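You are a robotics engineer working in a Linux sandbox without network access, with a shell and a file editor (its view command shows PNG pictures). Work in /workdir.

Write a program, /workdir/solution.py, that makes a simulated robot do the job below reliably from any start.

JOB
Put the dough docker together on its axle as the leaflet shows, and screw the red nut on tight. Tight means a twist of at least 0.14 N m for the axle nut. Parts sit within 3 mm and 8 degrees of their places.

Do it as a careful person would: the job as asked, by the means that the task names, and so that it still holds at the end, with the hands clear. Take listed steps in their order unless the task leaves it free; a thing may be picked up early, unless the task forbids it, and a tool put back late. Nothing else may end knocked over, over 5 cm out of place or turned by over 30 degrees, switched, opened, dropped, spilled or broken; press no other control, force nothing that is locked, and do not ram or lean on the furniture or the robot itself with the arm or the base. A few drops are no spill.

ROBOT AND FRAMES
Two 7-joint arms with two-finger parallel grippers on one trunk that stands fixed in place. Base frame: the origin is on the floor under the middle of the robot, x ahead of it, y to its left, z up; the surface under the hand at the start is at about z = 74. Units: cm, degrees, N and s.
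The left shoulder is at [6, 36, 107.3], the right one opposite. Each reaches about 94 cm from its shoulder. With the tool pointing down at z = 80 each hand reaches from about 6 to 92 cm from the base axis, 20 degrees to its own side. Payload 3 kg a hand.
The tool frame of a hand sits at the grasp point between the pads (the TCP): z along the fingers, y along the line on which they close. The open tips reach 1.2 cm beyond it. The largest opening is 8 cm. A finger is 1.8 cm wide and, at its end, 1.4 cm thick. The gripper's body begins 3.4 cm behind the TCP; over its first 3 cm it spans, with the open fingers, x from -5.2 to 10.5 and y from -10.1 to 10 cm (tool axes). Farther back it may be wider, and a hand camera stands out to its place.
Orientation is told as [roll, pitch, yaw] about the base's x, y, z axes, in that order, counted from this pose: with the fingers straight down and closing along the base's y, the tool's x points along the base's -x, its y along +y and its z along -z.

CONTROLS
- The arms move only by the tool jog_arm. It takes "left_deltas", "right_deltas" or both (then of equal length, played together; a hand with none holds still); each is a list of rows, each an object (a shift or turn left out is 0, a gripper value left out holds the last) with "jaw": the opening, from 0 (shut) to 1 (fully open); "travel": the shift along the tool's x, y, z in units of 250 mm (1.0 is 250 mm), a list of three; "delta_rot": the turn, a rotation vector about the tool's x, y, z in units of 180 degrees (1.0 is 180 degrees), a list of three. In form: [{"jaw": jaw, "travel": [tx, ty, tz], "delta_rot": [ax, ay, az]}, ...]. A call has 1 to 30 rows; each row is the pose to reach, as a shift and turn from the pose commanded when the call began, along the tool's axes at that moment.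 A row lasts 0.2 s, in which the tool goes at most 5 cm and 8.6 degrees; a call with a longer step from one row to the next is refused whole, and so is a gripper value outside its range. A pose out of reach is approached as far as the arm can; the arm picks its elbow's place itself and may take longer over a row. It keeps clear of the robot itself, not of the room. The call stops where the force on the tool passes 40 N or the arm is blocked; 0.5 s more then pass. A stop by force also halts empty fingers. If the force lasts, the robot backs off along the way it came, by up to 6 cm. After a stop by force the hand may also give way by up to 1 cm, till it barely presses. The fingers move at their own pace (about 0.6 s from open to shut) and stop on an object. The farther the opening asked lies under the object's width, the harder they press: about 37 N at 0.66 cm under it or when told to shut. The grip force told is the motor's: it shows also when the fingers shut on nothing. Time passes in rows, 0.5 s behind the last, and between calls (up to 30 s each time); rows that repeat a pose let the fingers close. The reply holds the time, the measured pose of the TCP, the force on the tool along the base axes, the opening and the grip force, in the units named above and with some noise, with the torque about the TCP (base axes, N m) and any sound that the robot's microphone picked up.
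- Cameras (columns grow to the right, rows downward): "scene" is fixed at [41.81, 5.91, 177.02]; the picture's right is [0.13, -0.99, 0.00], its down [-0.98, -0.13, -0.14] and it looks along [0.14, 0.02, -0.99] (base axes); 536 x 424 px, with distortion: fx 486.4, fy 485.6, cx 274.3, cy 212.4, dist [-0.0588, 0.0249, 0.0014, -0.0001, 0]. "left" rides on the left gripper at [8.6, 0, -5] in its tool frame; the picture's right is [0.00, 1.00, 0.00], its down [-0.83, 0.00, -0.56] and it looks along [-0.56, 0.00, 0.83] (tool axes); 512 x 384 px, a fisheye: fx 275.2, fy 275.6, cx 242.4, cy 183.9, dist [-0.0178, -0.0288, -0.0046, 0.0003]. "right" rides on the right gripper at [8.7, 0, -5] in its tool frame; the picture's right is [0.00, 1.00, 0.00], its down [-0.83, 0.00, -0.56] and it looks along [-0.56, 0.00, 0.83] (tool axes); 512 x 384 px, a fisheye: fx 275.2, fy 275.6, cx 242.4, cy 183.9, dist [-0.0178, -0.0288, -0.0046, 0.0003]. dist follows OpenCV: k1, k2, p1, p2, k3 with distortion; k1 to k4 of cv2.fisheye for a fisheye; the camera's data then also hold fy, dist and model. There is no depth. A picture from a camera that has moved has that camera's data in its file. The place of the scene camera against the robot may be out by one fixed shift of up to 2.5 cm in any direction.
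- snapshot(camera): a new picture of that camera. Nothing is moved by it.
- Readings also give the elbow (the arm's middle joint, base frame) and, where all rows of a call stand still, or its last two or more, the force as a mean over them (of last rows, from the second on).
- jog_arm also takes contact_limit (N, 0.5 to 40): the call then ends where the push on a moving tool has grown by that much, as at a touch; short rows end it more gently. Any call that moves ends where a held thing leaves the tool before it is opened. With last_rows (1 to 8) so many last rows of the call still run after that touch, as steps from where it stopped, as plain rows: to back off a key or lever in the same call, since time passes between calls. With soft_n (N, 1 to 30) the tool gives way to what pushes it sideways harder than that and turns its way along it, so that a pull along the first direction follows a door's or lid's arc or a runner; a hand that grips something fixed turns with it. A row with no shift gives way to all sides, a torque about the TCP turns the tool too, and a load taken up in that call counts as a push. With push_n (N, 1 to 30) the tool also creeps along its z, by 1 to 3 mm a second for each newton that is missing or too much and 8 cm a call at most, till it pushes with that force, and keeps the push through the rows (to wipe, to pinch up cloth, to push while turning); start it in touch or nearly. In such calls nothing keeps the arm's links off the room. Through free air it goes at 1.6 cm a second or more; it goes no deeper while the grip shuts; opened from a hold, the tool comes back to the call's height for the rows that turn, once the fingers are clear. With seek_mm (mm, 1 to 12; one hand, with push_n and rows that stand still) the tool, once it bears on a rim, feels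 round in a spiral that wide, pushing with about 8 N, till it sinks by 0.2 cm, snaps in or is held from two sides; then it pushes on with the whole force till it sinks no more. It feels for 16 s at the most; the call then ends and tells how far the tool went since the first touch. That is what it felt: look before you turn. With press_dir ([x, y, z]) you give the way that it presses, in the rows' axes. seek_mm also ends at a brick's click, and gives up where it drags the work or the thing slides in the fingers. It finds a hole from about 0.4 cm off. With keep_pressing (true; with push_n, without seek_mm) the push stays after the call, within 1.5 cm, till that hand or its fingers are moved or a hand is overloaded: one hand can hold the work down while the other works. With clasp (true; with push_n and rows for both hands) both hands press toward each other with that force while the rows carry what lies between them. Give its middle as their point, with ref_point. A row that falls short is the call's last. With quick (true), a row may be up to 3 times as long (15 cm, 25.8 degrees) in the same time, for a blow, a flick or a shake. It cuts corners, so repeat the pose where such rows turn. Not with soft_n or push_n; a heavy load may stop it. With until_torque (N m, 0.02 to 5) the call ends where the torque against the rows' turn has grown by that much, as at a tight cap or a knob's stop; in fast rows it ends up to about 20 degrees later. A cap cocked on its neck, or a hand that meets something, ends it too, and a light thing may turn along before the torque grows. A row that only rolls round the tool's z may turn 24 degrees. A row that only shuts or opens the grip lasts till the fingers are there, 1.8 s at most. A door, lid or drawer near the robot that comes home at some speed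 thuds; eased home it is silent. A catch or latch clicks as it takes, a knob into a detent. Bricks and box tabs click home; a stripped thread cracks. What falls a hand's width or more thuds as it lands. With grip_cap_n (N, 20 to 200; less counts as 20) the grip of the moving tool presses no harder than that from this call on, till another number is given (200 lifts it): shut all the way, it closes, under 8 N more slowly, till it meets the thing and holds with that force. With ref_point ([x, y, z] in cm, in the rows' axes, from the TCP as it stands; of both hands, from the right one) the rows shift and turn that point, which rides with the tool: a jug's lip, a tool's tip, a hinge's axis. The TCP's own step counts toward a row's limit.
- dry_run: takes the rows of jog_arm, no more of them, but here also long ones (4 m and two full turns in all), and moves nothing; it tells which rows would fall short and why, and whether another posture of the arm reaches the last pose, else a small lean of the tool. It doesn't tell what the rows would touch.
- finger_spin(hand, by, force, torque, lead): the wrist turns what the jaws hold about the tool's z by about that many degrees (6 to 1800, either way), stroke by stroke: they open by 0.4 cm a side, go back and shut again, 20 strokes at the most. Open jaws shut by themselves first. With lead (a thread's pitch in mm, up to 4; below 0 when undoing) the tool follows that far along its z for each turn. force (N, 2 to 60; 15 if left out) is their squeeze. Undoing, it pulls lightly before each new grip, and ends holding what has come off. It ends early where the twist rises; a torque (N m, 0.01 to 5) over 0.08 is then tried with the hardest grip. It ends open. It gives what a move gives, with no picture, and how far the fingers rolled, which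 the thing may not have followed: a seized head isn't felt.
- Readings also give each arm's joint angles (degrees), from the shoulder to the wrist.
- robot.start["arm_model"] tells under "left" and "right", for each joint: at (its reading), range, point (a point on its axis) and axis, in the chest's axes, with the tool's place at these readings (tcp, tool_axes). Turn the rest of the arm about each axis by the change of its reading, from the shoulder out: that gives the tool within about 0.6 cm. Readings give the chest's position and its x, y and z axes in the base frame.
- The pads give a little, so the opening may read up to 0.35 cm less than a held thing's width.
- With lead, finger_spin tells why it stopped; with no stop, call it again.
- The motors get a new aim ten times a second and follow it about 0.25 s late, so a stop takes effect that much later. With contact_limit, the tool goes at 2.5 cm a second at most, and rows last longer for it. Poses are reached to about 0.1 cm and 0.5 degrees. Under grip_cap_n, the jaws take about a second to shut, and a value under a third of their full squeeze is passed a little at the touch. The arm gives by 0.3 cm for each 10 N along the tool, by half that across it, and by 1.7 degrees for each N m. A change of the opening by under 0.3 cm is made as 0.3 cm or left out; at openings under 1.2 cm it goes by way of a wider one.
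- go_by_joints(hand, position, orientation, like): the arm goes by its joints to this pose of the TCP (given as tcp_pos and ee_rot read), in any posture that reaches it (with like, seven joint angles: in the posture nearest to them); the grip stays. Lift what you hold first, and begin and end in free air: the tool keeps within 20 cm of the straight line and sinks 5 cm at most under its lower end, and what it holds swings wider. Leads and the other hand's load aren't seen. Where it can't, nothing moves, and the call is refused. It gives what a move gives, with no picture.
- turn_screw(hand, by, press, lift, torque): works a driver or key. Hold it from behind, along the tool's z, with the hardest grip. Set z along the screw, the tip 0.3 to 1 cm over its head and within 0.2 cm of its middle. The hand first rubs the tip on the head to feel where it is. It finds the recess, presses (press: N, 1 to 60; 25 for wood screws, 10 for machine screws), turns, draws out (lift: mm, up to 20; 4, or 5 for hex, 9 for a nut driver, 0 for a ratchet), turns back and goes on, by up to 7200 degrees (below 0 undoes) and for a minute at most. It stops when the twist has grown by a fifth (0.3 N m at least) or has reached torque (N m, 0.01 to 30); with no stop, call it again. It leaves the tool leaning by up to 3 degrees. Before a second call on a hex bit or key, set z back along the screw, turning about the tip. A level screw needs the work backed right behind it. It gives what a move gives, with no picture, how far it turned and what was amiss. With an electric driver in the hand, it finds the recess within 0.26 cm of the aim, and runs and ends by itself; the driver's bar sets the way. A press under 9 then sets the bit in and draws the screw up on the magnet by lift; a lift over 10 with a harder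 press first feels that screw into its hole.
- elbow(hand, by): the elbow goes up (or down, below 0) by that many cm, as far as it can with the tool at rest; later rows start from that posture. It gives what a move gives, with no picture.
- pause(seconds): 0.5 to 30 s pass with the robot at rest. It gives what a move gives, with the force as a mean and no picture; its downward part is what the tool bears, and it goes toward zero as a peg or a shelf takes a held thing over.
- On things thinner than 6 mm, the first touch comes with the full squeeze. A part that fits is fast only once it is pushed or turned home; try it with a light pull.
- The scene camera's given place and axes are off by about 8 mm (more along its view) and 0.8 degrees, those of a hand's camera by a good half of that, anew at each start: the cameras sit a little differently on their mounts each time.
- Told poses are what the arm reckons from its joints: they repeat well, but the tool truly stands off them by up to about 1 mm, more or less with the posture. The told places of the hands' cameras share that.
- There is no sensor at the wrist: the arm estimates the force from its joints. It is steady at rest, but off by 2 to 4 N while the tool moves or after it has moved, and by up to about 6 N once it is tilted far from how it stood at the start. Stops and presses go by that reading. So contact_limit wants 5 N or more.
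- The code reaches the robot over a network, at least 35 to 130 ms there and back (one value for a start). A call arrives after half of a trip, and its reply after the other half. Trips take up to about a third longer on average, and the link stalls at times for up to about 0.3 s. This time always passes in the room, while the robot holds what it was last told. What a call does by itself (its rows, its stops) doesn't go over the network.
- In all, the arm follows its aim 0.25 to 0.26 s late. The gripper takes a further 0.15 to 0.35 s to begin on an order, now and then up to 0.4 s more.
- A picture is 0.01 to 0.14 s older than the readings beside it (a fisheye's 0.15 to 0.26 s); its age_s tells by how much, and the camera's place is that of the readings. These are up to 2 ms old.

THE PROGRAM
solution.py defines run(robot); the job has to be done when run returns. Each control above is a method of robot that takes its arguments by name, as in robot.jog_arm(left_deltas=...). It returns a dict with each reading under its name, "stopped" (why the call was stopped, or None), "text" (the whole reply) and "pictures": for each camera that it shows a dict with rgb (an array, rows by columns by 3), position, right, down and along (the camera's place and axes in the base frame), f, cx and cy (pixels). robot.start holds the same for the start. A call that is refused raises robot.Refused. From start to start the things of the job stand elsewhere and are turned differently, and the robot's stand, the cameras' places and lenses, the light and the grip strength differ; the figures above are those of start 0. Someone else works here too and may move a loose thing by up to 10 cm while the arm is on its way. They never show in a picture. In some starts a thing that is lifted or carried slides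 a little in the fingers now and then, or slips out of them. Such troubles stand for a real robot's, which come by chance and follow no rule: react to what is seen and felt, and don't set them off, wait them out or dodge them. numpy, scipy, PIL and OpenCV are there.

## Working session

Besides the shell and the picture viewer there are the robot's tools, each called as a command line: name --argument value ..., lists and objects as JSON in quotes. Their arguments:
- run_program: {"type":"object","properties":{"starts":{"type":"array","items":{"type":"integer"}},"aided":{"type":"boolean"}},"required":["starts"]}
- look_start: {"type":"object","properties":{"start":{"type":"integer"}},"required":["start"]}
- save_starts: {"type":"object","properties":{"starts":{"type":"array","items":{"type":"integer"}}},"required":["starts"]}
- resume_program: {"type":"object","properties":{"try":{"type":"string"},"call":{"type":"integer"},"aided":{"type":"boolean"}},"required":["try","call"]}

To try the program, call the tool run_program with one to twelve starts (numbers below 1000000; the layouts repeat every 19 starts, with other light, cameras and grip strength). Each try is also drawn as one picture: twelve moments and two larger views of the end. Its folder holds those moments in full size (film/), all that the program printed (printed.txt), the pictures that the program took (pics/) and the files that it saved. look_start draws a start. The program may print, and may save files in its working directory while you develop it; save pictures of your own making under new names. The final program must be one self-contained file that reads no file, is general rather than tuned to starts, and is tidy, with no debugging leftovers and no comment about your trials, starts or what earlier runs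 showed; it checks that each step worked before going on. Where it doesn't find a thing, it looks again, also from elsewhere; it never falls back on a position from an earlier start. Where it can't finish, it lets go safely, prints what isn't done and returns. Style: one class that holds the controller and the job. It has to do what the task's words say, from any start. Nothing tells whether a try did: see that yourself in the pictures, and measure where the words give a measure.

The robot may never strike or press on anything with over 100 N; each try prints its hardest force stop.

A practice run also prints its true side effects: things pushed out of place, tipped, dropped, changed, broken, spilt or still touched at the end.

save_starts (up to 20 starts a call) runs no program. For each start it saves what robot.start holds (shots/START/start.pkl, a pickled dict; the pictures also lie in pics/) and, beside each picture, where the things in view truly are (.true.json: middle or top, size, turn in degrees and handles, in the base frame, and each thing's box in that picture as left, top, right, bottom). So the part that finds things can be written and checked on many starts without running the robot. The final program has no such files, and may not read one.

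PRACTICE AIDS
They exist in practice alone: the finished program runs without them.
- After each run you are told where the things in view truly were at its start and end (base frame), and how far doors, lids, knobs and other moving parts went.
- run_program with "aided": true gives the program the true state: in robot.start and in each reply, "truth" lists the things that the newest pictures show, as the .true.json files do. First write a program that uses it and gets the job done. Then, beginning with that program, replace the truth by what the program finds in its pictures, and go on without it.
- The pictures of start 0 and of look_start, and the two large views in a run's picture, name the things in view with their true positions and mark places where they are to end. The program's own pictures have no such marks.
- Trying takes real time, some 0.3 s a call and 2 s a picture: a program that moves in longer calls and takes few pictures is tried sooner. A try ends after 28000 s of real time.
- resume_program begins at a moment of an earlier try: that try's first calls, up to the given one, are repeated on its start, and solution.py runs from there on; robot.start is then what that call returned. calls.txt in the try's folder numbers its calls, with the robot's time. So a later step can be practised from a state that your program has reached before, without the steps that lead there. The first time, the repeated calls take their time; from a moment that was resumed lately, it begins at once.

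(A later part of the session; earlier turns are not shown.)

run_program --starts '[322,323,324,325,326,327,328,329,330,331,332,333]'

```text
start 322: the program ran to its end; ended at 1004 s after 609 calls; force stops 0; side effects: none; picture: runs/051_start322/film.png
truly, at the start (base frame, cm): end disc middle [54.4, 0.1, 74.4], turned 132.0 degrees; pin wheel middle [56.5, -21.2, 74.6], turned -96.0 degrees; wheel spacer middle [71.4, -13.7, 74.5], turned 50.0 degrees; pin wheel middle [46.3, 6.0, 74.6], turned 177.0 degrees; wheel spacer middle [70.5, -5.1, 74.5], turned 156.0 degrees; pin wheel middle [69.5, 19.0, 74.6], turned -169.0 degrees; wheel spacer middle [47.2, -10.2, 74.5], turned -66.0 degrees; pin wheel middle [56.5, 24.3, 74.6], turned 160.0 degrees; wheel spacer middle [49.7, -26.9, 74.5], turned 45.0 degrees; pin wheel middle [77.1, 8.2, 74.6], turned 141.0 degrees; end disc middle [77.9, 23.5, 74.4], turned 151.0 degrees; axle nut middle [52.3, -12.8, 74.9], turned 21.0 degrees; docker frame middle [63.3, -6.4, 82.8], turned -90.0 degrees; stone spring middle [55.3, -36.5, 74.8], turned -90.0 degrees; crank washer middle [62.3, -36.5, 74.2], turned -90.0 degrees; bed stone middle [55.3, -43.5, 74.8], turned -90.0 degrees
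truly, at the end (base frame, cm): end disc middle [63.3, 1.0, 87.7], turned 134.0 degrees; pin wheel middle [63.3, 1.0, 86.7], turned -136.0 degrees; wheel spacer middle [63.3, 1.0, 85.6], turned -171.0 degrees; pin wheel middle [63.3, 1.1, 78.0], turned -135.0 degrees; pin wheel middle [63.2, 1.0, 82.3], turned -136.0 degrees; pin wheel middle [63.3, 1.0, 84.5], turned -165.0 degrees; pin wheel middle [63.3, 1.1, 80.2], turned 169.0 degrees; end disc middle [63.3, 1.1, 77.0], turned 172.0 degrees; axle nut middle [63.3, 1.0, 89.1], turned -18.0 degrees; stone spring middle [55.3, -36.5, 74.8], turned -90.0 degrees; stone casing middle [63.8, -43.5, 76.6], turned -90.0 degrees; bed stone middle [55.3, -43.5, 74.8], turned -90.0 degrees; crank washer middle [62.3, -36.5, 74.2], turned -90.0 degrees; crank nut middle [70.3, -36.0, 74.9], turned -90.0 degrees; cork pad middle [55.3, -51.5, 74.4], turned -90.0 degrees; runner stone middle [63.3, -52.2, 75.0], turned -90.0 degrees

start 323: the program ran to its end; ended at 1281 s after 765 calls; force stops 0; side effects: none; picture: runs/051_start323/film.png
truly, at the start (base frame, cm): end disc middle [69.5, 10.7, 74.4], turned -173.0 degrees; pin wheel middle [51.6, -20.1, 74.6], turned -120.0 degrees; wheel spacer middle [56.2, 12.1, 74.5], turned 8.0 degrees; pin wheel middle [49.7, 29.7, 74.6], turned -41.0 degrees; wheel spacer middle [57.5, 8.5, 74.5], turned 13.0 degrees; pin wheel middle [49.8, 11.4, 74.6], turned 67.0 degrees; wheel spacer middle [54.3, -7.0, 74.5], turned -157.0 degrees; pin wheel middle [61.1, 17.9, 74.6], turned 85.0 degrees; wheel spacer middle [74.3, -6.7, 74.5], turned -58.0 degrees; pin wheel middle [73.1, 2.0, 74.6], turned 48.0 degrees; end disc middle [72.9, 30.1,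 74.4], turned -106.0 degrees; axle nut middle [53.2, -11.2, 74.9], turned -172.0 degrees; docker frame middle [63.3, -6.3, 82.8], turned -90.0 degrees; stone spring middle [55.3, -36.5, 74.8], turned -90.0 degrees; crank washer middle [62.3, -36.5, 74.2], turned -90.0 degrees
truly, at the end (base frame, cm): end disc middle [63.3, 0.9, 77.0], turned 176.0 degrees; pin wheel middle [63.3, 1.0, 82.3], turned -135.0 degrees; wheel spacer middle [63.3, 1.0, 85.6], turned -78.0 degrees; pin wheel middle [63.3, 0.9, 84.5], turned -14.0 degrees; pin wheel middle [63.3, 1.0, 78.0], turned 104.0 degrees; pin wheel middle [63.3, 0.9, 80.2], turned 102.0 degrees; pin wheel middle [63.3, 1.0, 86.7], turned -168.0 degrees; end disc middle [63.3, 1.0, 87.7], turned -55.0 degrees; axle nut middle [63.3, 1.0, 89.1], turned 149.0 degrees; stone spring middle [55.3, -36.5, 74.8], turned -90.0 degrees; stone casing middle [63.8, -43.5, 76.6], turned -90.0 degrees; bed stone middle [55.3, -43.5, 74.8], turned -90.0 degrees; crank washer middle [62.3, -36.5, 74.2], turned -90.0 degrees; crank nut middle [70.3, -36.0, 74.9], turned -90.0 degrees; cork pad middle [55.3, -51.5, 74.4], turned -90.0 degrees; docker frame middle [63.3, -6.4, 82.8], turned -90.0 degrees

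start 324: the program ran to its end; ended at 1311 s after 889 calls; force stops 0; side effects: none; picture: runs/051_start324/film.png
truly, at the start (base frame, cm): end disc middle [43.6, -0.9, 74.4], turned -177.0 degrees; pin wheel middle [60.7, 32.3, 74.6], turned -173.0 degrees; wheel spacer middle [71.6, -17.0, 74.5], turned 122.0 degrees; pin wheel middle [65.8, 9.7, 74.6], turned 141.0 degrees; wheel spacer middle [68.9, -2.0, 74.5], turned 13.0 degrees; pin wheel middle [46.6, 14.2, 74.6], turned 87.0 degrees; wheel spacer middle [76.4, -9.2, 74.5], turned 68.0 degrees; pin wheel middle [50.7, -8.6, 74.6], turned -10.0 degrees; wheel spacer middle [57.1, -25.3, 74.5], turned -80.0 degrees; pin wheel middle [75.9, 7.1, 74.6], turned 2.0 degrees; end disc middle [63.8, 20.2, 74.4], turned 74.0 degrees; axle nut middle [54.5, 9.6, 74.9], turned -41.0 degrees; docker frame middle [63.3, -6.3, 82.8], turned -90.0 degrees; stone casing middle [63.8, -43.5, 76.6], turned -90.0 degrees; stone spring middle [55.3, -36.5, 74.8], turned -90.0 degrees; crank washer middle [62.3, -36.5, 74.2], turned -90.0 degrees
truly, at the end (base frame, cm): end disc middle [63.3, 1.0, 77.0], turned 133.0 degrees; pin wheel middle [63.3, 1.0, 78.0], turned -170.0 degrees; pin wheel middle [63.3, 1.0, 86.7], turned 104.0 degrees; pin wheel middle [63.3, 1.0, 84.5], turned 164.0 degrees; pin wheel middle [63.3, 1.0, 80.2], turned -46.0 degrees; pin wheel middle [63.3, 1.0, 82.3], turned 12.0 degrees; end disc middle [63.3, 1.0, 87.7], turned 103.0 degrees; axle nut middle [63.3, 1.0, 89.1], turned 87.0 degrees; stone spring middle [55.3, -36.5, 74.8], turned -90.0 degrees; stone casing middle [63.8, -43.5, 76.6], turned -90.0 degrees; bed stone middle [55.3, -43.5, 74.8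], turned -90.0 degrees; crank washer middle [62.3, -36.5, 74.2], turned -90.0 degrees; crank nut middle [70.3, -36.0, 74.9], turned -90.0 degrees; cork pad middle [55.3, -51.5, 74.4], turned -90.0 degrees; docker frame middle [63.3, -6.4, 82.8], turned -90.0 degrees; runner stone middle [63.3, -52.2, 75.0], turned -90.0 degrees

start 325: the program ran to its end; ended at 1159 s after 730 calls; force stops 0; side effects: none; picture: runs/051_start325/film.png
truly, at the start (base frame, cm): end disc middle [54.0, 2.4, 74.4], turned -73.0 degrees; pin wheel middle [42.5, 18.9, 74.6], turned -43.0 degrees; wheel spacer middle [52.8, -24.8, 74.5], turned -173.0 degrees; pin wheel middle [49.3, -8.6, 74.6], turned -133.0 degrees; wheel spacer middle [59.4, -2.6, 74.5], turned 132.0 degrees; pin wheel middle [77.8, 2.0, 74.6], turned -173.0 degrees; wheel spacer middle [55.6, -20.6, 74.5], turned -126.0 degrees; pin wheel middle [71.7, 37.5, 74.6], turned 47.0 degrees; wheel spacer middle [84.7, -14.2, 74.5], turned -47.0 degrees; pin wheel middle [68.4, 17.4, 74.6], turned 14.0 degrees; end disc middle [84.2, 13.6, 74.4], turned 128.0 degrees; axle nut middle [56.8, -11.1, 74.9], turned -178.0 degrees; stone spring middle [60.3, -31.5, 74.8], turned -90.0 degrees; bed stone middle [60.3, -38.5, 74.8], turned -90.0 degrees; crank washer middle [67.3, -31.5, 74.2], turned -90.0 degrees; stone casing middle [68.8, -38.5, 76.6], turned -90.0 degrees
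truly, at the end (base frame, cm): end disc middle [68.3, 6.0, 87.7], turned -125.0 degrees; pin wheel middle [68.3, 6.0, 84.5], turned -105.0 degrees; pin wheel middle [68.3, 6.0, 78.0], turned -78.0 degrees; pin wheel middle [68.3, 6.0, 86.7], turned 15.0 degrees; pin wheel middle [68.3, 6.0, 80.2], turned 44.0 degrees; pin wheel middle [68.3, 6.0, 82.3], turned 76.0 degrees; end disc middle [68.3, 6.0, 77.0], turned 145.0 degrees; axle nut middle [68.3, 6.0, 89.1], turned 143.0 degrees; stone spring middle [60.3, -31.5, 74.8], turned -90.0 degrees; bed stone middle [60.3, -38.5, 74.8], turned -90.0 degrees; stone casing middle [68.8, -38.5, 76.6], turned -90.0 degrees; cork pad middle [60.3, -46.5, 74.4], turned -90.0 degrees; crank washer middle [67.3, -31.5, 74.2], turned -90.0 degrees; runner stone middle [68.3, -47.2, 75.0], turned -90.0 degrees; crank nut middle [75.3, -31.0, 74.9], turned -90.0 degrees

start 326: the program ran to its end; ended at 969 s after 594 calls; force stops 0; side effects: none; picture: runs/051_start326/film.png
truly, at the start (base frame, cm): end disc middle [43.2, -20.8, 74.4], turned -57.0 degrees; pin wheel middle [49.9, -4.2, 74.6], turned -146.0 degrees; wheel spacer middle [54.0, -24.1, 74.5], turned -134.0 degrees; pin wheel middle [76.7, 0.8, 74.6], turned 164.0 degrees; wheel spacer middle [68.9, -17.8, 74.5], turned 135.0 degrees; pin wheel middle [64.6, 23.7, 74.6], turned 52.0 degrees; wheel spacer middle [55.1, 12.6, 74.5], turned -52.0 degrees; pin wheel middle [54.5, 21.1, 74.6], turned 13.0 degrees; wheel spacer middle [71.5, -23.0, 74.5], turned 13.0 degrees; pin wheel middle [71.7, 14.5, 74.6], turned -155.0 degrees; end disc middle [79.4, 19.1, 74.4], turned -156.0 degrees; axle nut middle [53.5, 5.6, 74.9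], turned 173.0 degrees; docker frame middle [63.3, -6.3, 82.8], turned -90.0 degrees; stone spring middle [55.3, -36.5, 74.8], turned -90.0 degrees; crank washer middle [62.3, -36.5, 74.2], turned -90.0 degrees; crank nut middle [70.3, -36.0, 74.9], turned -90.0 degrees
truly, at the end (base frame, cm): end disc middle [63.3, 1.0, 87.7], turned -82.0 degrees; pin wheel middle [63.3, 1.0, 80.2], turned 170.0 degrees; pin wheel middle [63.3, 1.0, 86.7], turned -164.0 degrees; pin wheel middle [63.3, 1.0, 78.0], turned 83.0 degrees; pin wheel middle [63.3, 1.0, 82.3], turned 46.0 degrees; pin wheel middle [63.3, 1.0, 84.5], turned -134.0 degrees; end disc middle [63.3, 1.0, 77.0], turned -136.0 degrees; axle nut middle [63.3, 1.0, 89.1], turned 165.0 degrees; stone spring middle [55.3, -36.5, 74.8], turned -90.0 degrees; stone casing middle [63.8, -43.5, 76.6], turned -90.0 degrees; bed stone middle [55.3, -43.5, 74.8], turned -90.0 degrees; crank washer middle [62.3, -36.5, 74.2], turned -90.0 degrees; crank nut middle [70.3, -36.0, 74.9], turned -90.0 degrees; cork pad middle [55.3, -51.5, 74.4], turned -90.0 degrees; docker frame middle [63.3, -6.3, 82.8], turned -90.0 degrees; runner stone middle [63.3, -52.2, 75.0], turned -90.0 degrees

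start 327: the program ran to its end; ended at 1083 s after 641 calls; force stops 0; side effects: none; picture: runs/051_start327/film.png
truly, at the start (base frame, cm): end disc middle [53.7, 2.0, 74.4], turned -28.0 degrees; pin wheel middle [51.7, -5.4, 74.6], turned 164.0 degrees; wheel spacer middle [73.8, -12.4, 74.5], turned -132.0 degrees; pin wheel middle [73.9, 3.0, 74.6], turned 45.0 degrees; wheel spacer middle [55.0, -29.8, 74.5], turned -91.0 degrees; pin wheel middle [60.7, 11.2, 74.6], turned -47.0 degrees; wheel spacer middle [41.6, -15.0, 74.5], turned 164.0 degrees; pin wheel middle [47.0, 7.6, 74.6], turned -9.0 degrees; wheel spacer middle [80.1, 5.7, 74.5], turned 171.0 degrees; pin wheel middle [80.5, 25.2, 74.6], turned -159.0 degrees; end disc middle [58.2, 22.1, 74.4], turned 134.0 degrees; axle nut middle [48.0, -29.0, 74.9], turned -49.0 degrees; docker frame middle [63.3, -6.4, 82.8], turned -90.0 degrees; stone spring middle [55.3, -36.5, 74.8], turned -90.0 degrees; crank washer middle [62.3, -36.5, 74.2], turned -90.0 degrees; crank nut middle [70.3, -36.0, 74.9], turned -90.0 degrees
truly, at the end (base frame, cm): end disc middle [63.3, 1.0, 87.7], turned -145.0 degrees; pin wheel middle [63.3, 0.9, 84.5], turned 136.0 degrees; pin wheel middle [63.3, 0.9, 80.2], turned 174.0 degrees; pin wheel middle [63.3, 0.9, 86.7], turned -13.0 degrees; pin wheel middle [63.3, 0.9, 82.3], turned -77.0 degrees; pin wheel middle [63.3, 0.9, 78.0], turned -135.0 degrees; end disc middle [63.3, 0.9, 77.0], turned 153.0 degrees; axle nut middle [63.3, 1.0, 89.1], turned -60.0 degrees; stone spring middle [55.3, -36.5, 74.8], turned -90.0 degrees; stone casing middle [63.8, -43.5, 76.6], turned -90.0 degrees; bed stone middle [55.3, -43.5,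 74.8], turned -90.0 degrees; crank washer middle [62.3, -36.5, 74.2], turned -90.0 degrees; crank nut middle [70.3, -36.0, 74.9], turned -90.0 degrees; cork pad middle [55.3, -51.5, 74.4], turned -90.0 degrees; docker frame middle [63.3, -6.4, 82.8], turned -90.0 degrees; runner stone middle [63.3, -52.2, 75.0], turned -90.0 degrees

start 328: the program ran to its end; ended at 1159 s after 684 calls; force stops 0; side effects: none; picture: runs/051_start328/film.png
truly, at the start (base frame, cm): end disc middle [64.7, 10.7, 74.4], turned -119.0 degrees; pin wheel middle [56.1, 12.3, 74.6], turned 84.0 degrees; wheel spacer middle [74.2, -29.2, 74.5], turned -83.0 degrees; pin wheel middle [69.8, 29.8, 74.6], turned 168.0 degrees; wheel spacer middle [64.8, -17.6, 74.5], turned 48.0 degrees; pin wheel middle [85.9, -1.0, 74.6], turned 65.0 degrees; wheel spacer middle [53.1, -12.3, 74.5], turned 4.0 degrees; pin wheel middle [85.2, 21.9, 74.6], turned 122.0 degrees; wheel spacer middle [66.8, -12.9, 74.5], turned 123.0 degrees; pin wheel middle [85.6, -9.4, 74.6], turned 77.0 degrees; end disc middle [61.9, -5.2, 74.4], turned -143.0 degrees; axle nut middle [73.0, 12.5, 74.9], turned 122.0 degrees; docker frame middle [73.3, -6.4, 82.8], turned -90.0 degrees; stone spring middle [65.3, -36.5, 74.8], turned -90.0 degrees
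truly, at the end (base frame, cm): end disc middle [73.3, 1.0, 77.0], turned -179.0 degrees; pin wheel middle [73.3, 1.0, 78.0], turned 106.0 degrees; pin wheel middle [73.3, 1.0, 82.3], turned -169.0 degrees; pin wheel middle [73.3, 1.0, 80.2], turned -47.0 degrees; pin wheel middle [73.3, 1.0, 86.7], turned 135.0 degrees; pin wheel middle [73.3, 1.0, 84.5], turned -75.0 degrees; end disc middle [73.3, 1.0, 87.7], turned -128.0 degrees; axle nut middle [73.3, 1.0, 89.1], turned 162.0 degrees; stone spring middle [65.3, -36.5, 74.8], turned -90.0 degrees; bed stone middle [65.3, -43.5, 74.8], turned -90.0 degrees; stone casing middle [73.8, -43.5, 76.6], turned -90.0 degrees; crank washer middle [72.3, -36.5, 74.2], turned -90.0 degrees; cork pad middle [65.3, -51.5, 74.4], turned -90.0 degrees

start 329: the program ran to its end; ended at 976 s after 588 calls; force stops 0; side effects: none; picture: runs/051_start329/film.png
truly, at the start (base frame, cm): end disc middle [53.5, 0.3, 74.4], turned 87.0 degrees; pin wheel middle [66.6, 14.8, 74.6], turned -22.0 degrees; wheel spacer middle [42.1, -2.7, 74.5], turned 123.0 degrees; pin wheel middle [57.6, 9.5, 74.6], turned -105.0 degrees; wheel spacer middle [47.9, -0.4, 74.5], turned -89.0 degrees; pin wheel middle [46.8, 18.9, 74.6], turned -109.0 degrees; wheel spacer middle [54.3, -14.3, 74.5], turned 96.0 degrees; pin wheel middle [75.4, -6.3, 74.6], turned -113.0 degrees; wheel spacer middle [69.8, 5.7, 74.5], turned 147.0 degrees; pin wheel middle [71.4, 28.4, 74.6], turned -2.0 degrees; end disc middle [74.3, 10.8, 74.4], turned 111.0 degrees; axle nut middle [70.4, -15.9, 74.9], turned 17.0 degrees; docker frame middle [63.3, -6.3, 82.8], turned -90.0 degrees; stone spring middle [55.3, -36.5, 74.8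], turned -90.0 degrees; crank washer middle [62.3, -36.5, 74.2], turned -90.0 degrees; bed stone middle [55.3, -43.5, 74.8], turned -90.0 degrees
truly, at the end (base frame, cm): end disc middle [63.3, 1.0, 87.7], turned 128.0 degrees; pin wheel middle [63.3, 1.0, 80.2], turned 15.0 degrees; pin wheel middle [63.3, 1.0, 82.3], turned -75.0 degrees; pin wheel middle [63.3, 1.0, 84.5], turned -75.0 degrees; pin wheel middle [63.3, 1.0, 86.7], turned 75.0 degrees; pin wheel middle [63.3, 1.0, 78.0], turned 15.0 degrees; end disc middle [63.3, 1.0, 77.0], turned 141.0 degrees; axle nut middle [63.3, 1.0, 89.1], turned -161.0 degrees; stone spring middle [55.3, -36.5, 74.8], turned -90.0 degrees; stone casing middle [63.8, -43.5, 76.6], turned -90.0 degrees; bed stone middle [55.3, -43.5, 74.8], turned -90.0 degrees; crank washer middle [62.3, -36.5, 74.2], turned -90.0 degrees; crank nut middle [70.3, -36.0, 74.9], turned -90.0 degrees; cork pad middle [55.3, -51.5, 74.4], turned -90.0 degrees; runner stone middle [63.3, -52.2, 75.0], turned -90.0 degrees; docker frame middle [63.3, -6.4, 82.8], turned -90.0 degrees

start 330: the program ran to its end; ended at 1167 s after 681 calls; force stops 0; side effects: none; picture: runs/051_start330/film.png
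truly, at the start (base frame, cm): end disc middle [49.8, 6.3, 74.4], turned -19.0 degrees; pin wheel middle [62.4, -17.3, 74.6], turned -101.0 degrees; wheel spacer middle [78.3, 9.7, 74.5], turned 144.0 degrees; pin wheel middle [91.3, 24.4, 74.6], turned -13.0 degrees; wheel spacer middle [50.3, -3.0, 74.5], turned -58.0 degrees; pin wheel middle [68.1, 24.2, 74.6], turned -147.0 degrees; wheel spacer middle [72.7, 8.0, 74.5], turned -162.0 degrees; pin wheel middle [69.3, 14.5, 74.6], turned -154.0 degrees; wheel spacer middle [76.0, -12.0, 74.5], turned 86.0 degrees; pin wheel middle [76.5, 0.2, 74.6], turned -138.0 degrees; end disc middle [51.6, 16.7, 74.4], turned -163.0 degrees; axle nut middle [74.2, -17.9, 74.9], turned -88.0 degrees; docker frame middle [63.3, -1.3, 82.8], turned -90.0 degrees; stone spring middle [55.3, -31.5, 74.8], turned -90.0 degrees; crank washer middle [62.3, -31.5, 74.2], turned -90.0 degrees; bed stone middle [55.3, -38.5, 74.8], turned -90.0 degrees
truly, at the end (base frame, cm): end disc middle [63.3, 6.0, 87.7], turned 23.0 degrees; pin wheel middle [63.3, 6.0, 80.2], turned -167.0 degrees; pin wheel middle [63.3, 6.0, 86.7], turned -45.0 degrees; pin wheel middle [63.3, 6.0, 78.0], turned -134.0 degrees; pin wheel middle [63.3, 6.0, 82.3], turned -167.0 degrees; wheel spacer middle [63.3, 6.0, 85.6], turned -97.0 degrees; pin wheel middle [63.3, 6.0, 84.5], turned -103.0 degrees; end disc middle [63.3, 6.0, 77.0], turned -132.0 degrees; axle nut middle [63.3, 6.0, 89.1], turned -108.0 degrees; stone casing middle [63.8, -38.5, 76.6], turned -90.0 degrees; stone spring middle [55.3, -31.5, 74.8], turned -90.0 degrees; bed stone middle [55.3, -38.5, 74.8], turned -90.0 degrees; crank washer middle [62.3, -31.5, 74.2], turned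 -90.0 degrees; cork pad middle [55.3, -46.5, 74.4], turned -90.0 degrees; runner stone middle [63.3, -47.2, 75.0], turned -90.0 degrees; crank nut middle [70.3, -31.0, 74.9], turned -90.0 degrees

start 331: the program ran to its end; ended at 1019 s after 587 calls; force stops 0; side effects: none; picture: runs/051_start331/film.png
truly, at the start (base frame, cm): end disc middle [63.5, -27.7, 74.4], turned -120.0 degrees; pin wheel middle [58.0, 15.6, 74.6], turned 19.0 degrees; wheel spacer middle [68.2, -18.8, 74.5], turned 32.0 degrees; pin wheel middle [67.1, 32.7, 74.6], turned -88.0 degrees; wheel spacer middle [42.7, -15.2, 74.5], turned 14.0 degrees; pin wheel middle [51.6, -15.2, 74.6], turned 1.0 degrees; wheel spacer middle [53.2, -5.9, 74.5], turned -122.0 degrees; pin wheel middle [77.1, 17.8, 74.6], turned 37.0 degrees; wheel spacer middle [72.1, -0.4, 74.5], turned -178.0 degrees; pin wheel middle [74.0, -10.4, 74.6], turned 151.0 degrees; end disc middle [65.3, 15.3, 74.4], turned 68.0 degrees; axle nut middle [45.8, -9.2, 74.9], turned 69.0 degrees; docker frame middle [63.3, -6.4, 82.8], turned -90.0 degrees; stone spring middle [55.3, -36.5, 74.8], turned -90.0 degrees; crank washer middle [62.3, -36.5, 74.2], turned -90.0 degrees; crank nut middle [70.3, -36.0, 74.9], turned -90.0 degrees
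truly, at the end (base frame, cm): end disc middle [63.3, 1.0, 87.7], turned -30.0 degrees; pin wheel middle [63.3, 1.0, 80.2], turned 45.0 degrees; pin wheel middle [63.3, 1.0, 78.0], turned -75.0 degrees; pin wheel middle [63.3, 1.0, 86.7], turned -15.0 degrees; pin wheel middle [63.3, 1.0, 82.3], turned 77.0 degrees; pin wheel middle [63.3, 1.0, 84.5], turned -14.0 degrees; end disc middle [63.3, 1.0, 77.0], turned 98.0 degrees; axle nut middle [63.3, 1.0, 89.1], turned 128.0 degrees; stone spring middle [55.3, -36.5, 74.8], turned -90.0 degrees; stone casing middle [63.8, -43.5, 76.6], turned -90.0 degrees; bed stone middle [55.3, -43.5, 74.8], turned -90.0 degrees; crank washer middle [62.3, -36.5, 74.2], turned -90.0 degrees; crank nut middle [70.3, -36.0, 74.9], turned -90.0 degrees; cork pad middle [55.3, -51.5, 74.4], turned -90.0 degrees; docker frame middle [63.3, -6.4, 82.8], turned -90.0 degrees; runner stone middle [63.3, -52.2, 75.0], turned -90.0 degrees

start 332: the program ran to its end; ended at 1026 s after 590 calls; force stops 0; side effects: none; picture: runs/051_start332/film.png
truly, at the start (base frame, cm): end disc middle [70.3, -7.1, 74.4], turned 51.0 degrees; pin wheel middle [62.7, 38.0, 74.6], turned -120.0 degrees; wheel spacer middle [54.1, 8.1, 74.5], turned -166.0 degrees; pin wheel middle [44.9, 11.0, 74.6], turned -62.0 degrees; wheel spacer middle [61.1, -9.4, 74.5], turned -112.0 degrees; pin wheel middle [73.3, 30.1, 74.6], turned 144.0 degrees; wheel spacer middle [72.0, 1.8, 74.5], turned 73.0 degrees; pin wheel middle [61.9, 20.2, 74.6], turned 16.0 degrees; wheel spacer middle [69.6, 21.0, 74.5], turned 124.0 degrees; pin wheel middle [68.9, -16.8, 74.6], turned 81.0 degrees; end disc middle [44.8, 22.3, 74.4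], turned -125.0 degrees; axle nut middle [70.7, 14.7, 74.9], turned -24.0 degrees; docker frame middle [63.3, 3.7, 82.8], turned -90.0 degrees; stone spring middle [55.3, -26.5, 74.8], turned -90.0 degrees; bed stone middle [55.3, -33.5, 74.8], turned -90.0 degrees; stone casing middle [63.8, -33.5, 76.6], turned -90.0 degrees
truly, at the end (base frame, cm): end disc middle [63.3, 11.0, 87.7], turned -71.0 degrees; pin wheel middle [63.3, 11.1, 80.2], turned -104.0 degrees; pin wheel middle [63.3, 11.0, 82.3], turned -13.0 degrees; wheel spacer middle [63.3, 11.0, 85.6], turned 168.0 degrees; pin wheel middle [63.3, 11.0, 78.0], turned 165.0 degrees; wheel spacer middle [63.3, 11.0, 83.4], turned -84.0 degrees; pin wheel middle [63.3, 11.0, 84.5], turned 103.0 degrees; pin wheel middle [63.3, 11.0, 86.7], turned 11.0 degrees; end disc middle [63.2, 11.0, 77.0], turned -96.0 degrees; axle nut middle [63.3, 11.0, 89.1], turned -93.0 degrees; stone casing middle [63.8, -33.5, 76.6], turned -90.0 degrees; bed stone middle [55.3, -33.5, 74.8], turned -90.0 degrees; stone spring middle [55.3, -26.5, 74.8], turned -90.0 degrees; cork pad middle [55.3, -41.5, 74.4], turned -90.0 degrees; runner stone middle [63.3, -42.2, 75.0], turned -90.0 degrees; crank washer middle [62.3, -26.5, 74.2], turned -90.0 degrees

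start 333: the program ran to its end; ended at 1026 s after 608 calls; force stops 0; side effects: none; picture: runs/051_start333/film.png
truly, at the start (base frame, cm): end disc middle [58.6, -0.9, 74.4], turned -172.0 degrees; pin wheel middle [76.1, 20.0, 74.6], turned -112.0 degrees; wheel spacer middle [49.9, 6.8, 74.5], turned 165.0 degrees; pin wheel middle [49.6, -0.8, 74.6], turned 19.0 degrees; wheel spacer middle [62.5, -21.8, 74.5], turned 127.0 degrees; pin wheel middle [62.8, 19.3, 74.6], turned 78.0 degrees; wheel spacer middle [74.8, -17.8, 74.5], turned 44.0 degrees; pin wheel middle [74.1, 33.5, 74.6], turned 162.0 degrees; wheel spacer middle [69.6, -17.3, 74.5], turned -38.0 degrees; pin wheel middle [90.0, 35.0, 74.6], turned 58.0 degrees; end disc middle [80.6, -2.4, 74.4], turned -24.0 degrees; axle nut middle [56.0, -8.4, 74.9], turned 52.0 degrees; docker frame middle [68.3, -1.4, 82.8], turned -90.0 degrees; stone spring middle [60.3, -31.5, 74.8], turned -90.0 degrees; bed stone middle [60.3, -38.5, 74.8], turned -90.0 degrees
truly, at the end (base frame, cm): end disc middle [68.3, 6.0, 87.7], turned 177.0 degrees; pin wheel middle [68.3, 6.0, 84.5], turned -77.0 degrees; pin wheel middle [68.2, 6.1, 80.2], turned 79.0 degrees; wheel spacer middle [68.3, 6.0, 85.6], turned 178.0 degrees; pin wheel middle [68.3, 6.1, 78.0], turned 103.0 degrees; wheel spacer middle [68.3, 6.0, 83.4], turned -26.0 degrees; pin wheel middle [68.3, 6.0, 82.3], turned 167.0 degrees; wheel spacer middle [68.3, 6.0, 81.2], turned 1.0 degrees; pin wheel middle [68.3, 6.0, 86.7], turned 43.0 degrees; end disc middle [68.3, 6.1, 77.0], turned 165.0 degrees; axle nut middle [68.3, 6.0, 89.1], turned 15.0 degrees; stone spring middle [60.3, -31.5, 74.8], turned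 -90.0 degrees; bed stone middle [60.3, -38.5, 74.8], turned -90.0 degrees; stone casing middle [68.8, -38.5, 76.6], turned -90.0 degrees; cork pad middle [60.3, -46.5, 74.4], turned -90.0 degrees; crank washer middle [67.3, -31.5, 74.2], turned -90.0 degrees
```

```bash
cd /workdir && export OMP_NUM_THREADS=1 && python dev/sum.py 051 | cut -c1-400; cat runs/051_*/printed.txt | head
```

```text
322 calls 609 t 1004 cpu 96.38 wall-elbow 13.9 F 7 top 0.95 spin 720 720 678! 2! proud 0.00 | sd; sd; 11@575 seek 0.08  
323 calls 765 t 1281 cpu 125.74 wall-elbow 13.6 F 5 top 0.00 spin 720 720 678! 2! proud 0.00 | sd; 0@183 miss; 4@333 SLIP z=86.53; 4@350 regain False; 4@390 exam 0.0; 4@402 SLIP z=87.91; 4@422 regain False; 4@466 exam 0.0; sd; 11@731 seek 0.06  
324 calls 889 t 1311 cpu 115.90 wall-elbow 13.5 F 5 top 0.05 spin 720 720 679! 2! proud 0.00 | sd; 7@406 SLIP z=83.49; 7@425 regain False; 7@428 search; 7@449 SLIP z=94.86; 7@464 regain False; sd; 9@567 SLIP z=85.07; 11@628 search; 11@726 exam 180.0; sd; 11@780 exam 90.0; sd; 11@833 exam 0.0; 11@856 seek -0.01  
325 calls 730 t 1159 cpu 92.82 wall-elbow 18.3 F 8 top 0.05 spin 720 720 720 2! proud 0.00 | sd; 7@421 SLIP z=83.45; 7@441 regain False; 7@444 search; 8@499 miss; 8@527 exam 0.0; sd; 8@579 exam 0.0; 11@704 seek 0.04  
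326 calls 594 t 969 cpu 80.65 wall-elbow 13.6 F 5 top 0.92 spin 720 720 720 32! proud 0.00 | sd; 8@423 SLIP z=78.69; 8@423 touch 3.11; 11@562 seek 0.25  
327 calls 641 t 1083 cpu 110.09 wall-elbow 14.0 F 11 top 0.00 spin 720 720 720 23! proud 0.00 | sd; -1@155 SLIP z=84.62; sd; 0@197 SLIP z=92.40; 0@217 regain False; 1@263 SLIP z=89.39; 1@283 regain False; 11@612 seek 0.03  
328 calls 684 t 1159 cpu 112.33 wall-elbow 13.8 F 14 top 0.97 spin 720 720 672! 2! proud 0.00 | sd; sd; sd; 1@277 miss; sd; sd; 11@650 seek -0.01  
329 calls 588 t 976 cpu 82.65 wall-elbow 13.9 F 8 top 0.94 spin 720 720 720 2! proud 0.00 | sd; 11@561 seek -0.07  
330 calls 681 t 1166 cpu 93.26 wall-elbow 16.5 F 8 top 0.93 spin 720 720 674! 22! proud 0.00 | sd; 2@250 miss; 2@283 exam 0.0; sd; sd; 11@648 seek 0.19  
331 calls 587 t 1018 cpu 83.12 wall-elbow 14.1 F 15 top 0.93 spin 720 720 680! 2! proud 0.00 | 5@316 miss; 5@319 search; 11@553 seek -0.07  
332 calls 590 t 1026 cpu 87.10 wall-elbow 24.1 F 10 top 0.96 spin 720 720 679! 2! proud 0.00 | sd; sd; 11@555 seek 0.07  
333 calls 608 t 1026 cpu 80.44 wall-elbow 15.8 F 11 top 0.94 spin 720 720 720 2! proud 0.00 | sd; 2@247 seek 3.55; 5@347 seek 3.56; sd; 11@580 seek 0.13  
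```

```bash
cd /workdir && for a in 323:165:200 325:480:505 328:255:285 330:228:256 331:296:322; do IFS=: read s lo hi <<< "$a"; echo "== $s"; awk -v a=$lo -v b=$hi '$1>=a && $1<=b' runs/051_start$s/log.txt | grep -v "holds\|< approach" | cut -c1-190; done
```

```text
== 323
 169   277.1   > approach 
 169   277.1     = best_grasp -> None
 169   277.1 > add_part disc
 169   277.1   = best_grasp -> <disc [72.75 29.91 74.  ] left [ 72.75  29.91  75.45 -20.     0.  ] rel=0 sure=True lean=0,0 direct=True cost=0.5>
 169   277.1   > approach 
 169   277.1     = best_grasp -> <disc [72.75 29.91 74.  ] left [ 72.75  29.91  75.45 -20.     0.  ] rel=0 sure=True lean=0,0 direct=True cost=0.5>
 178   288.6     = best_grasp -> <disc [72.77 30.14 74.  ] left [ 72.77  30.14  75.45 -20.     0.  ] rel=0 sure=True lean=0,0 direct=True cost=0.0>
 178   288.6   > pick <disc [72.77 30.14 74.  ] left [ 72.77  30.14  75.45 -20.     0.  ] rel=0 sure=True lean=0,0 direct=True cost=0.0>
 181   295.8     = lower left 75.45 -> 0.00
 183   298.4   < pick False
 186   300.9   = best_grasp -> <disc [69.2 12.4 74. ] left [ 69.2   12.4   75.45 -80.     0.  ] rel=0 sure=False lean=0,0 direct=False cost=0.4>
 186   300.9   > approach 
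 186   300.9     = best_grasp -> <disc [69.2 12.4 74. ] left [ 69.2   12.4   75.45 -80.     0.  ] rel=0 sure=False lean=0,0 direct=False cost=0.4>
 194   328.8     = best_grasp -> None
 194   328.8     = best_grasp -> <disc [69.43 10.71 74.  ] left [69.43 10.71 75.45  0.    0.  ] rel=0 sure=True lean=0,0 direct=True cost=0.6>
== 325
 494   669.1     = best_grasp -> <spacer [ 84.72 -14.21  74.  ] right [ 84.69 -14.23  75.54  30.   -10.  ] rel=-10 sure=True lean=0,0 direct=False cost=3.6>
 494   669.1   > pick <spacer [ 84.72 -14.21  74.  ] right [ 84.69 -14.23  75.54  30.   -10.  ] rel=-10 sure=True lean=0,0 direct=False cost=3.6>
 497   676.1     = lower right 75.54 -> 0.00
 499   678.0   < pick False
 502   680.4   = best_grasp -> <spacer [79.99 -6.14 74.  ] right [ 79.97  -6.13  75.5  160.     5.  ] rel=5 sure=True lean=0,0 direct=False cost=4.3>
 502   680.4   > approach 
 502   680.4     = best_grasp -> <spacer [79.99 -6.14 74.  ] right [ 79.97  -6.13  75.5  160.     5.  ] rel=5 sure=True lean=0,0 direct=False cost=4.3>
== 328
 257   399.6   = top_score right disc -> 1.00
 257   399.6 > add_part wheel
 257   399.6   = best_grasp -> <wheel [69.7 29.8 74. ] left [ 69.7   29.8   75.45 -26.96   0.  ] rel=0 sure=True lean=0,0 direct=True cost=0.5>
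 257   399.6   > approach 
 257   399.6     = best_grasp -> <wheel [69.7 29.8 74. ] left [ 69.7   29.8   75.45 -26.96   0.  ] rel=0 sure=True lean=0,0 direct=True cost=0.5>
 272   419.2     = best_grasp -> <wheel [69.79 29.67 74.  ] left [ 69.79  29.67  75.45 -26.77   0.  ] rel=0 sure=True lean=0,0 direct=True cost=0.0>
 272   419.2   > pick <wheel [69.79 29.67 74.  ] left [ 69.79  29.67  75.45 -26.77   0.  ] rel=0 sure=True lean=0,0 direct=True cost=0.0>
 275   426.2     = lower left 75.45 -> 0.00
 277   428.6   < pick False
 280   431.0   = best_grasp -> <wheel [56.02 12.36 74.  ] left [ 56.02  12.36  75.45 -21.18   0.  ] rel=0 sure=True lean=0,0 direct=True cost=0.5>
 280   431.0   > approach 
 280   431.0     = best_grasp -> <wheel [56.02 12.36 74.  ] left [ 56.02  12.36  75.45 -21.18   0.  ] rel=0 sure=True lean=0,0 direct=True cost=0.5>
== 330
 245   370.9     = best_grasp -> <spacer [ 76.02 -11.93  74.  ] right [ 76.02 -11.93  75.45  30.     0.  ] rel=0 sure=True lean=0,0 direct=True cost=0.0>
 245   370.9   > pick <spacer [ 76.02 -11.93  74.  ] right [ 76.02 -11.93  75.45  30.     0.  ] rel=0 sure=True lean=0,0 direct=True cost=0.0>
 248   378.1     = lower right 75.45 -> 0.00
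 250   380.4   < pick False
 253   382.8   = best_grasp -> <spacer [50.32 -2.85 74.  ] right [50.32 -2.85 75.45 40.    0.  ] rel=0 sure=True lean=0,0 direct=True cost=0.5>
 253   382.8   > approach 
 253   382.8     = best_grasp -> <spacer [50.32 -2.85 74.  ] right [50.32 -2.85 75.45 40.    0.  ] rel=0 sure=True lean=0,0 direct=True cost=0.5>
== 331
 298   437.1     = lower right 86.60 15 -> 0.00
 299   438.3   < thread_on True
 302   440.5   = top_score right spacer -> 1.00
 302   440.5 > add_part wheel
 302   440.5   = best_grasp -> <wheel [ 51.61 -15.27  74.  ] right [ 51.61 -15.27  75.45  45.6    0.  ] rel=0 sure=True lean=0,0 direct=True cost=0.5>
 302   440.5   > approach 
 302   440.5     = best_grasp -> <wheel [ 51.61 -15.27  74.  ] right [ 51.61 -15.27  75.45  45.6    0.  ] rel=0 sure=True lean=0,0 direct=True cost=0.5>
 311   452.1     = best_grasp -> <wheel [ 51.61 -15.25  74.  ] right [ 51.61 -15.25  75.45  45.69   0.  ] rel=0 sure=True lean=0,0 direct=True cost=0.0>
 311   452.1   > pick <wheel [ 51.61 -15.25  74.  ] right [ 51.61 -15.25  75.45  45.69   0.  ] rel=0 sure=True lean=0,0 direct=True cost=0.0>
 314   459.3     = lower right 75.45 -> 0.00
 316   461.9   < pick False
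 319   464.3   > search wheel 1
```

```bash
cd /workdir && cp dev/main.py solution.py && python -c "import solution" && grep -nE "open\(|pickle|truth|import os|debug|start [0-9]" solution.py; grep -n "print(" solution.py; grep -c "^class " solution.py; wc -l solution.py; md5sum solution.py
```

```text
1082:            print(f'Stopped: {trouble}. Not done: {", ".join(ORDER[self.done:])}.')
1087:                print(f'The {hand} hand could not be taken away: {trouble}')
1
1091 solution.py
276d60e1f0b00378e4a1431cb8101e75  solution.py
```

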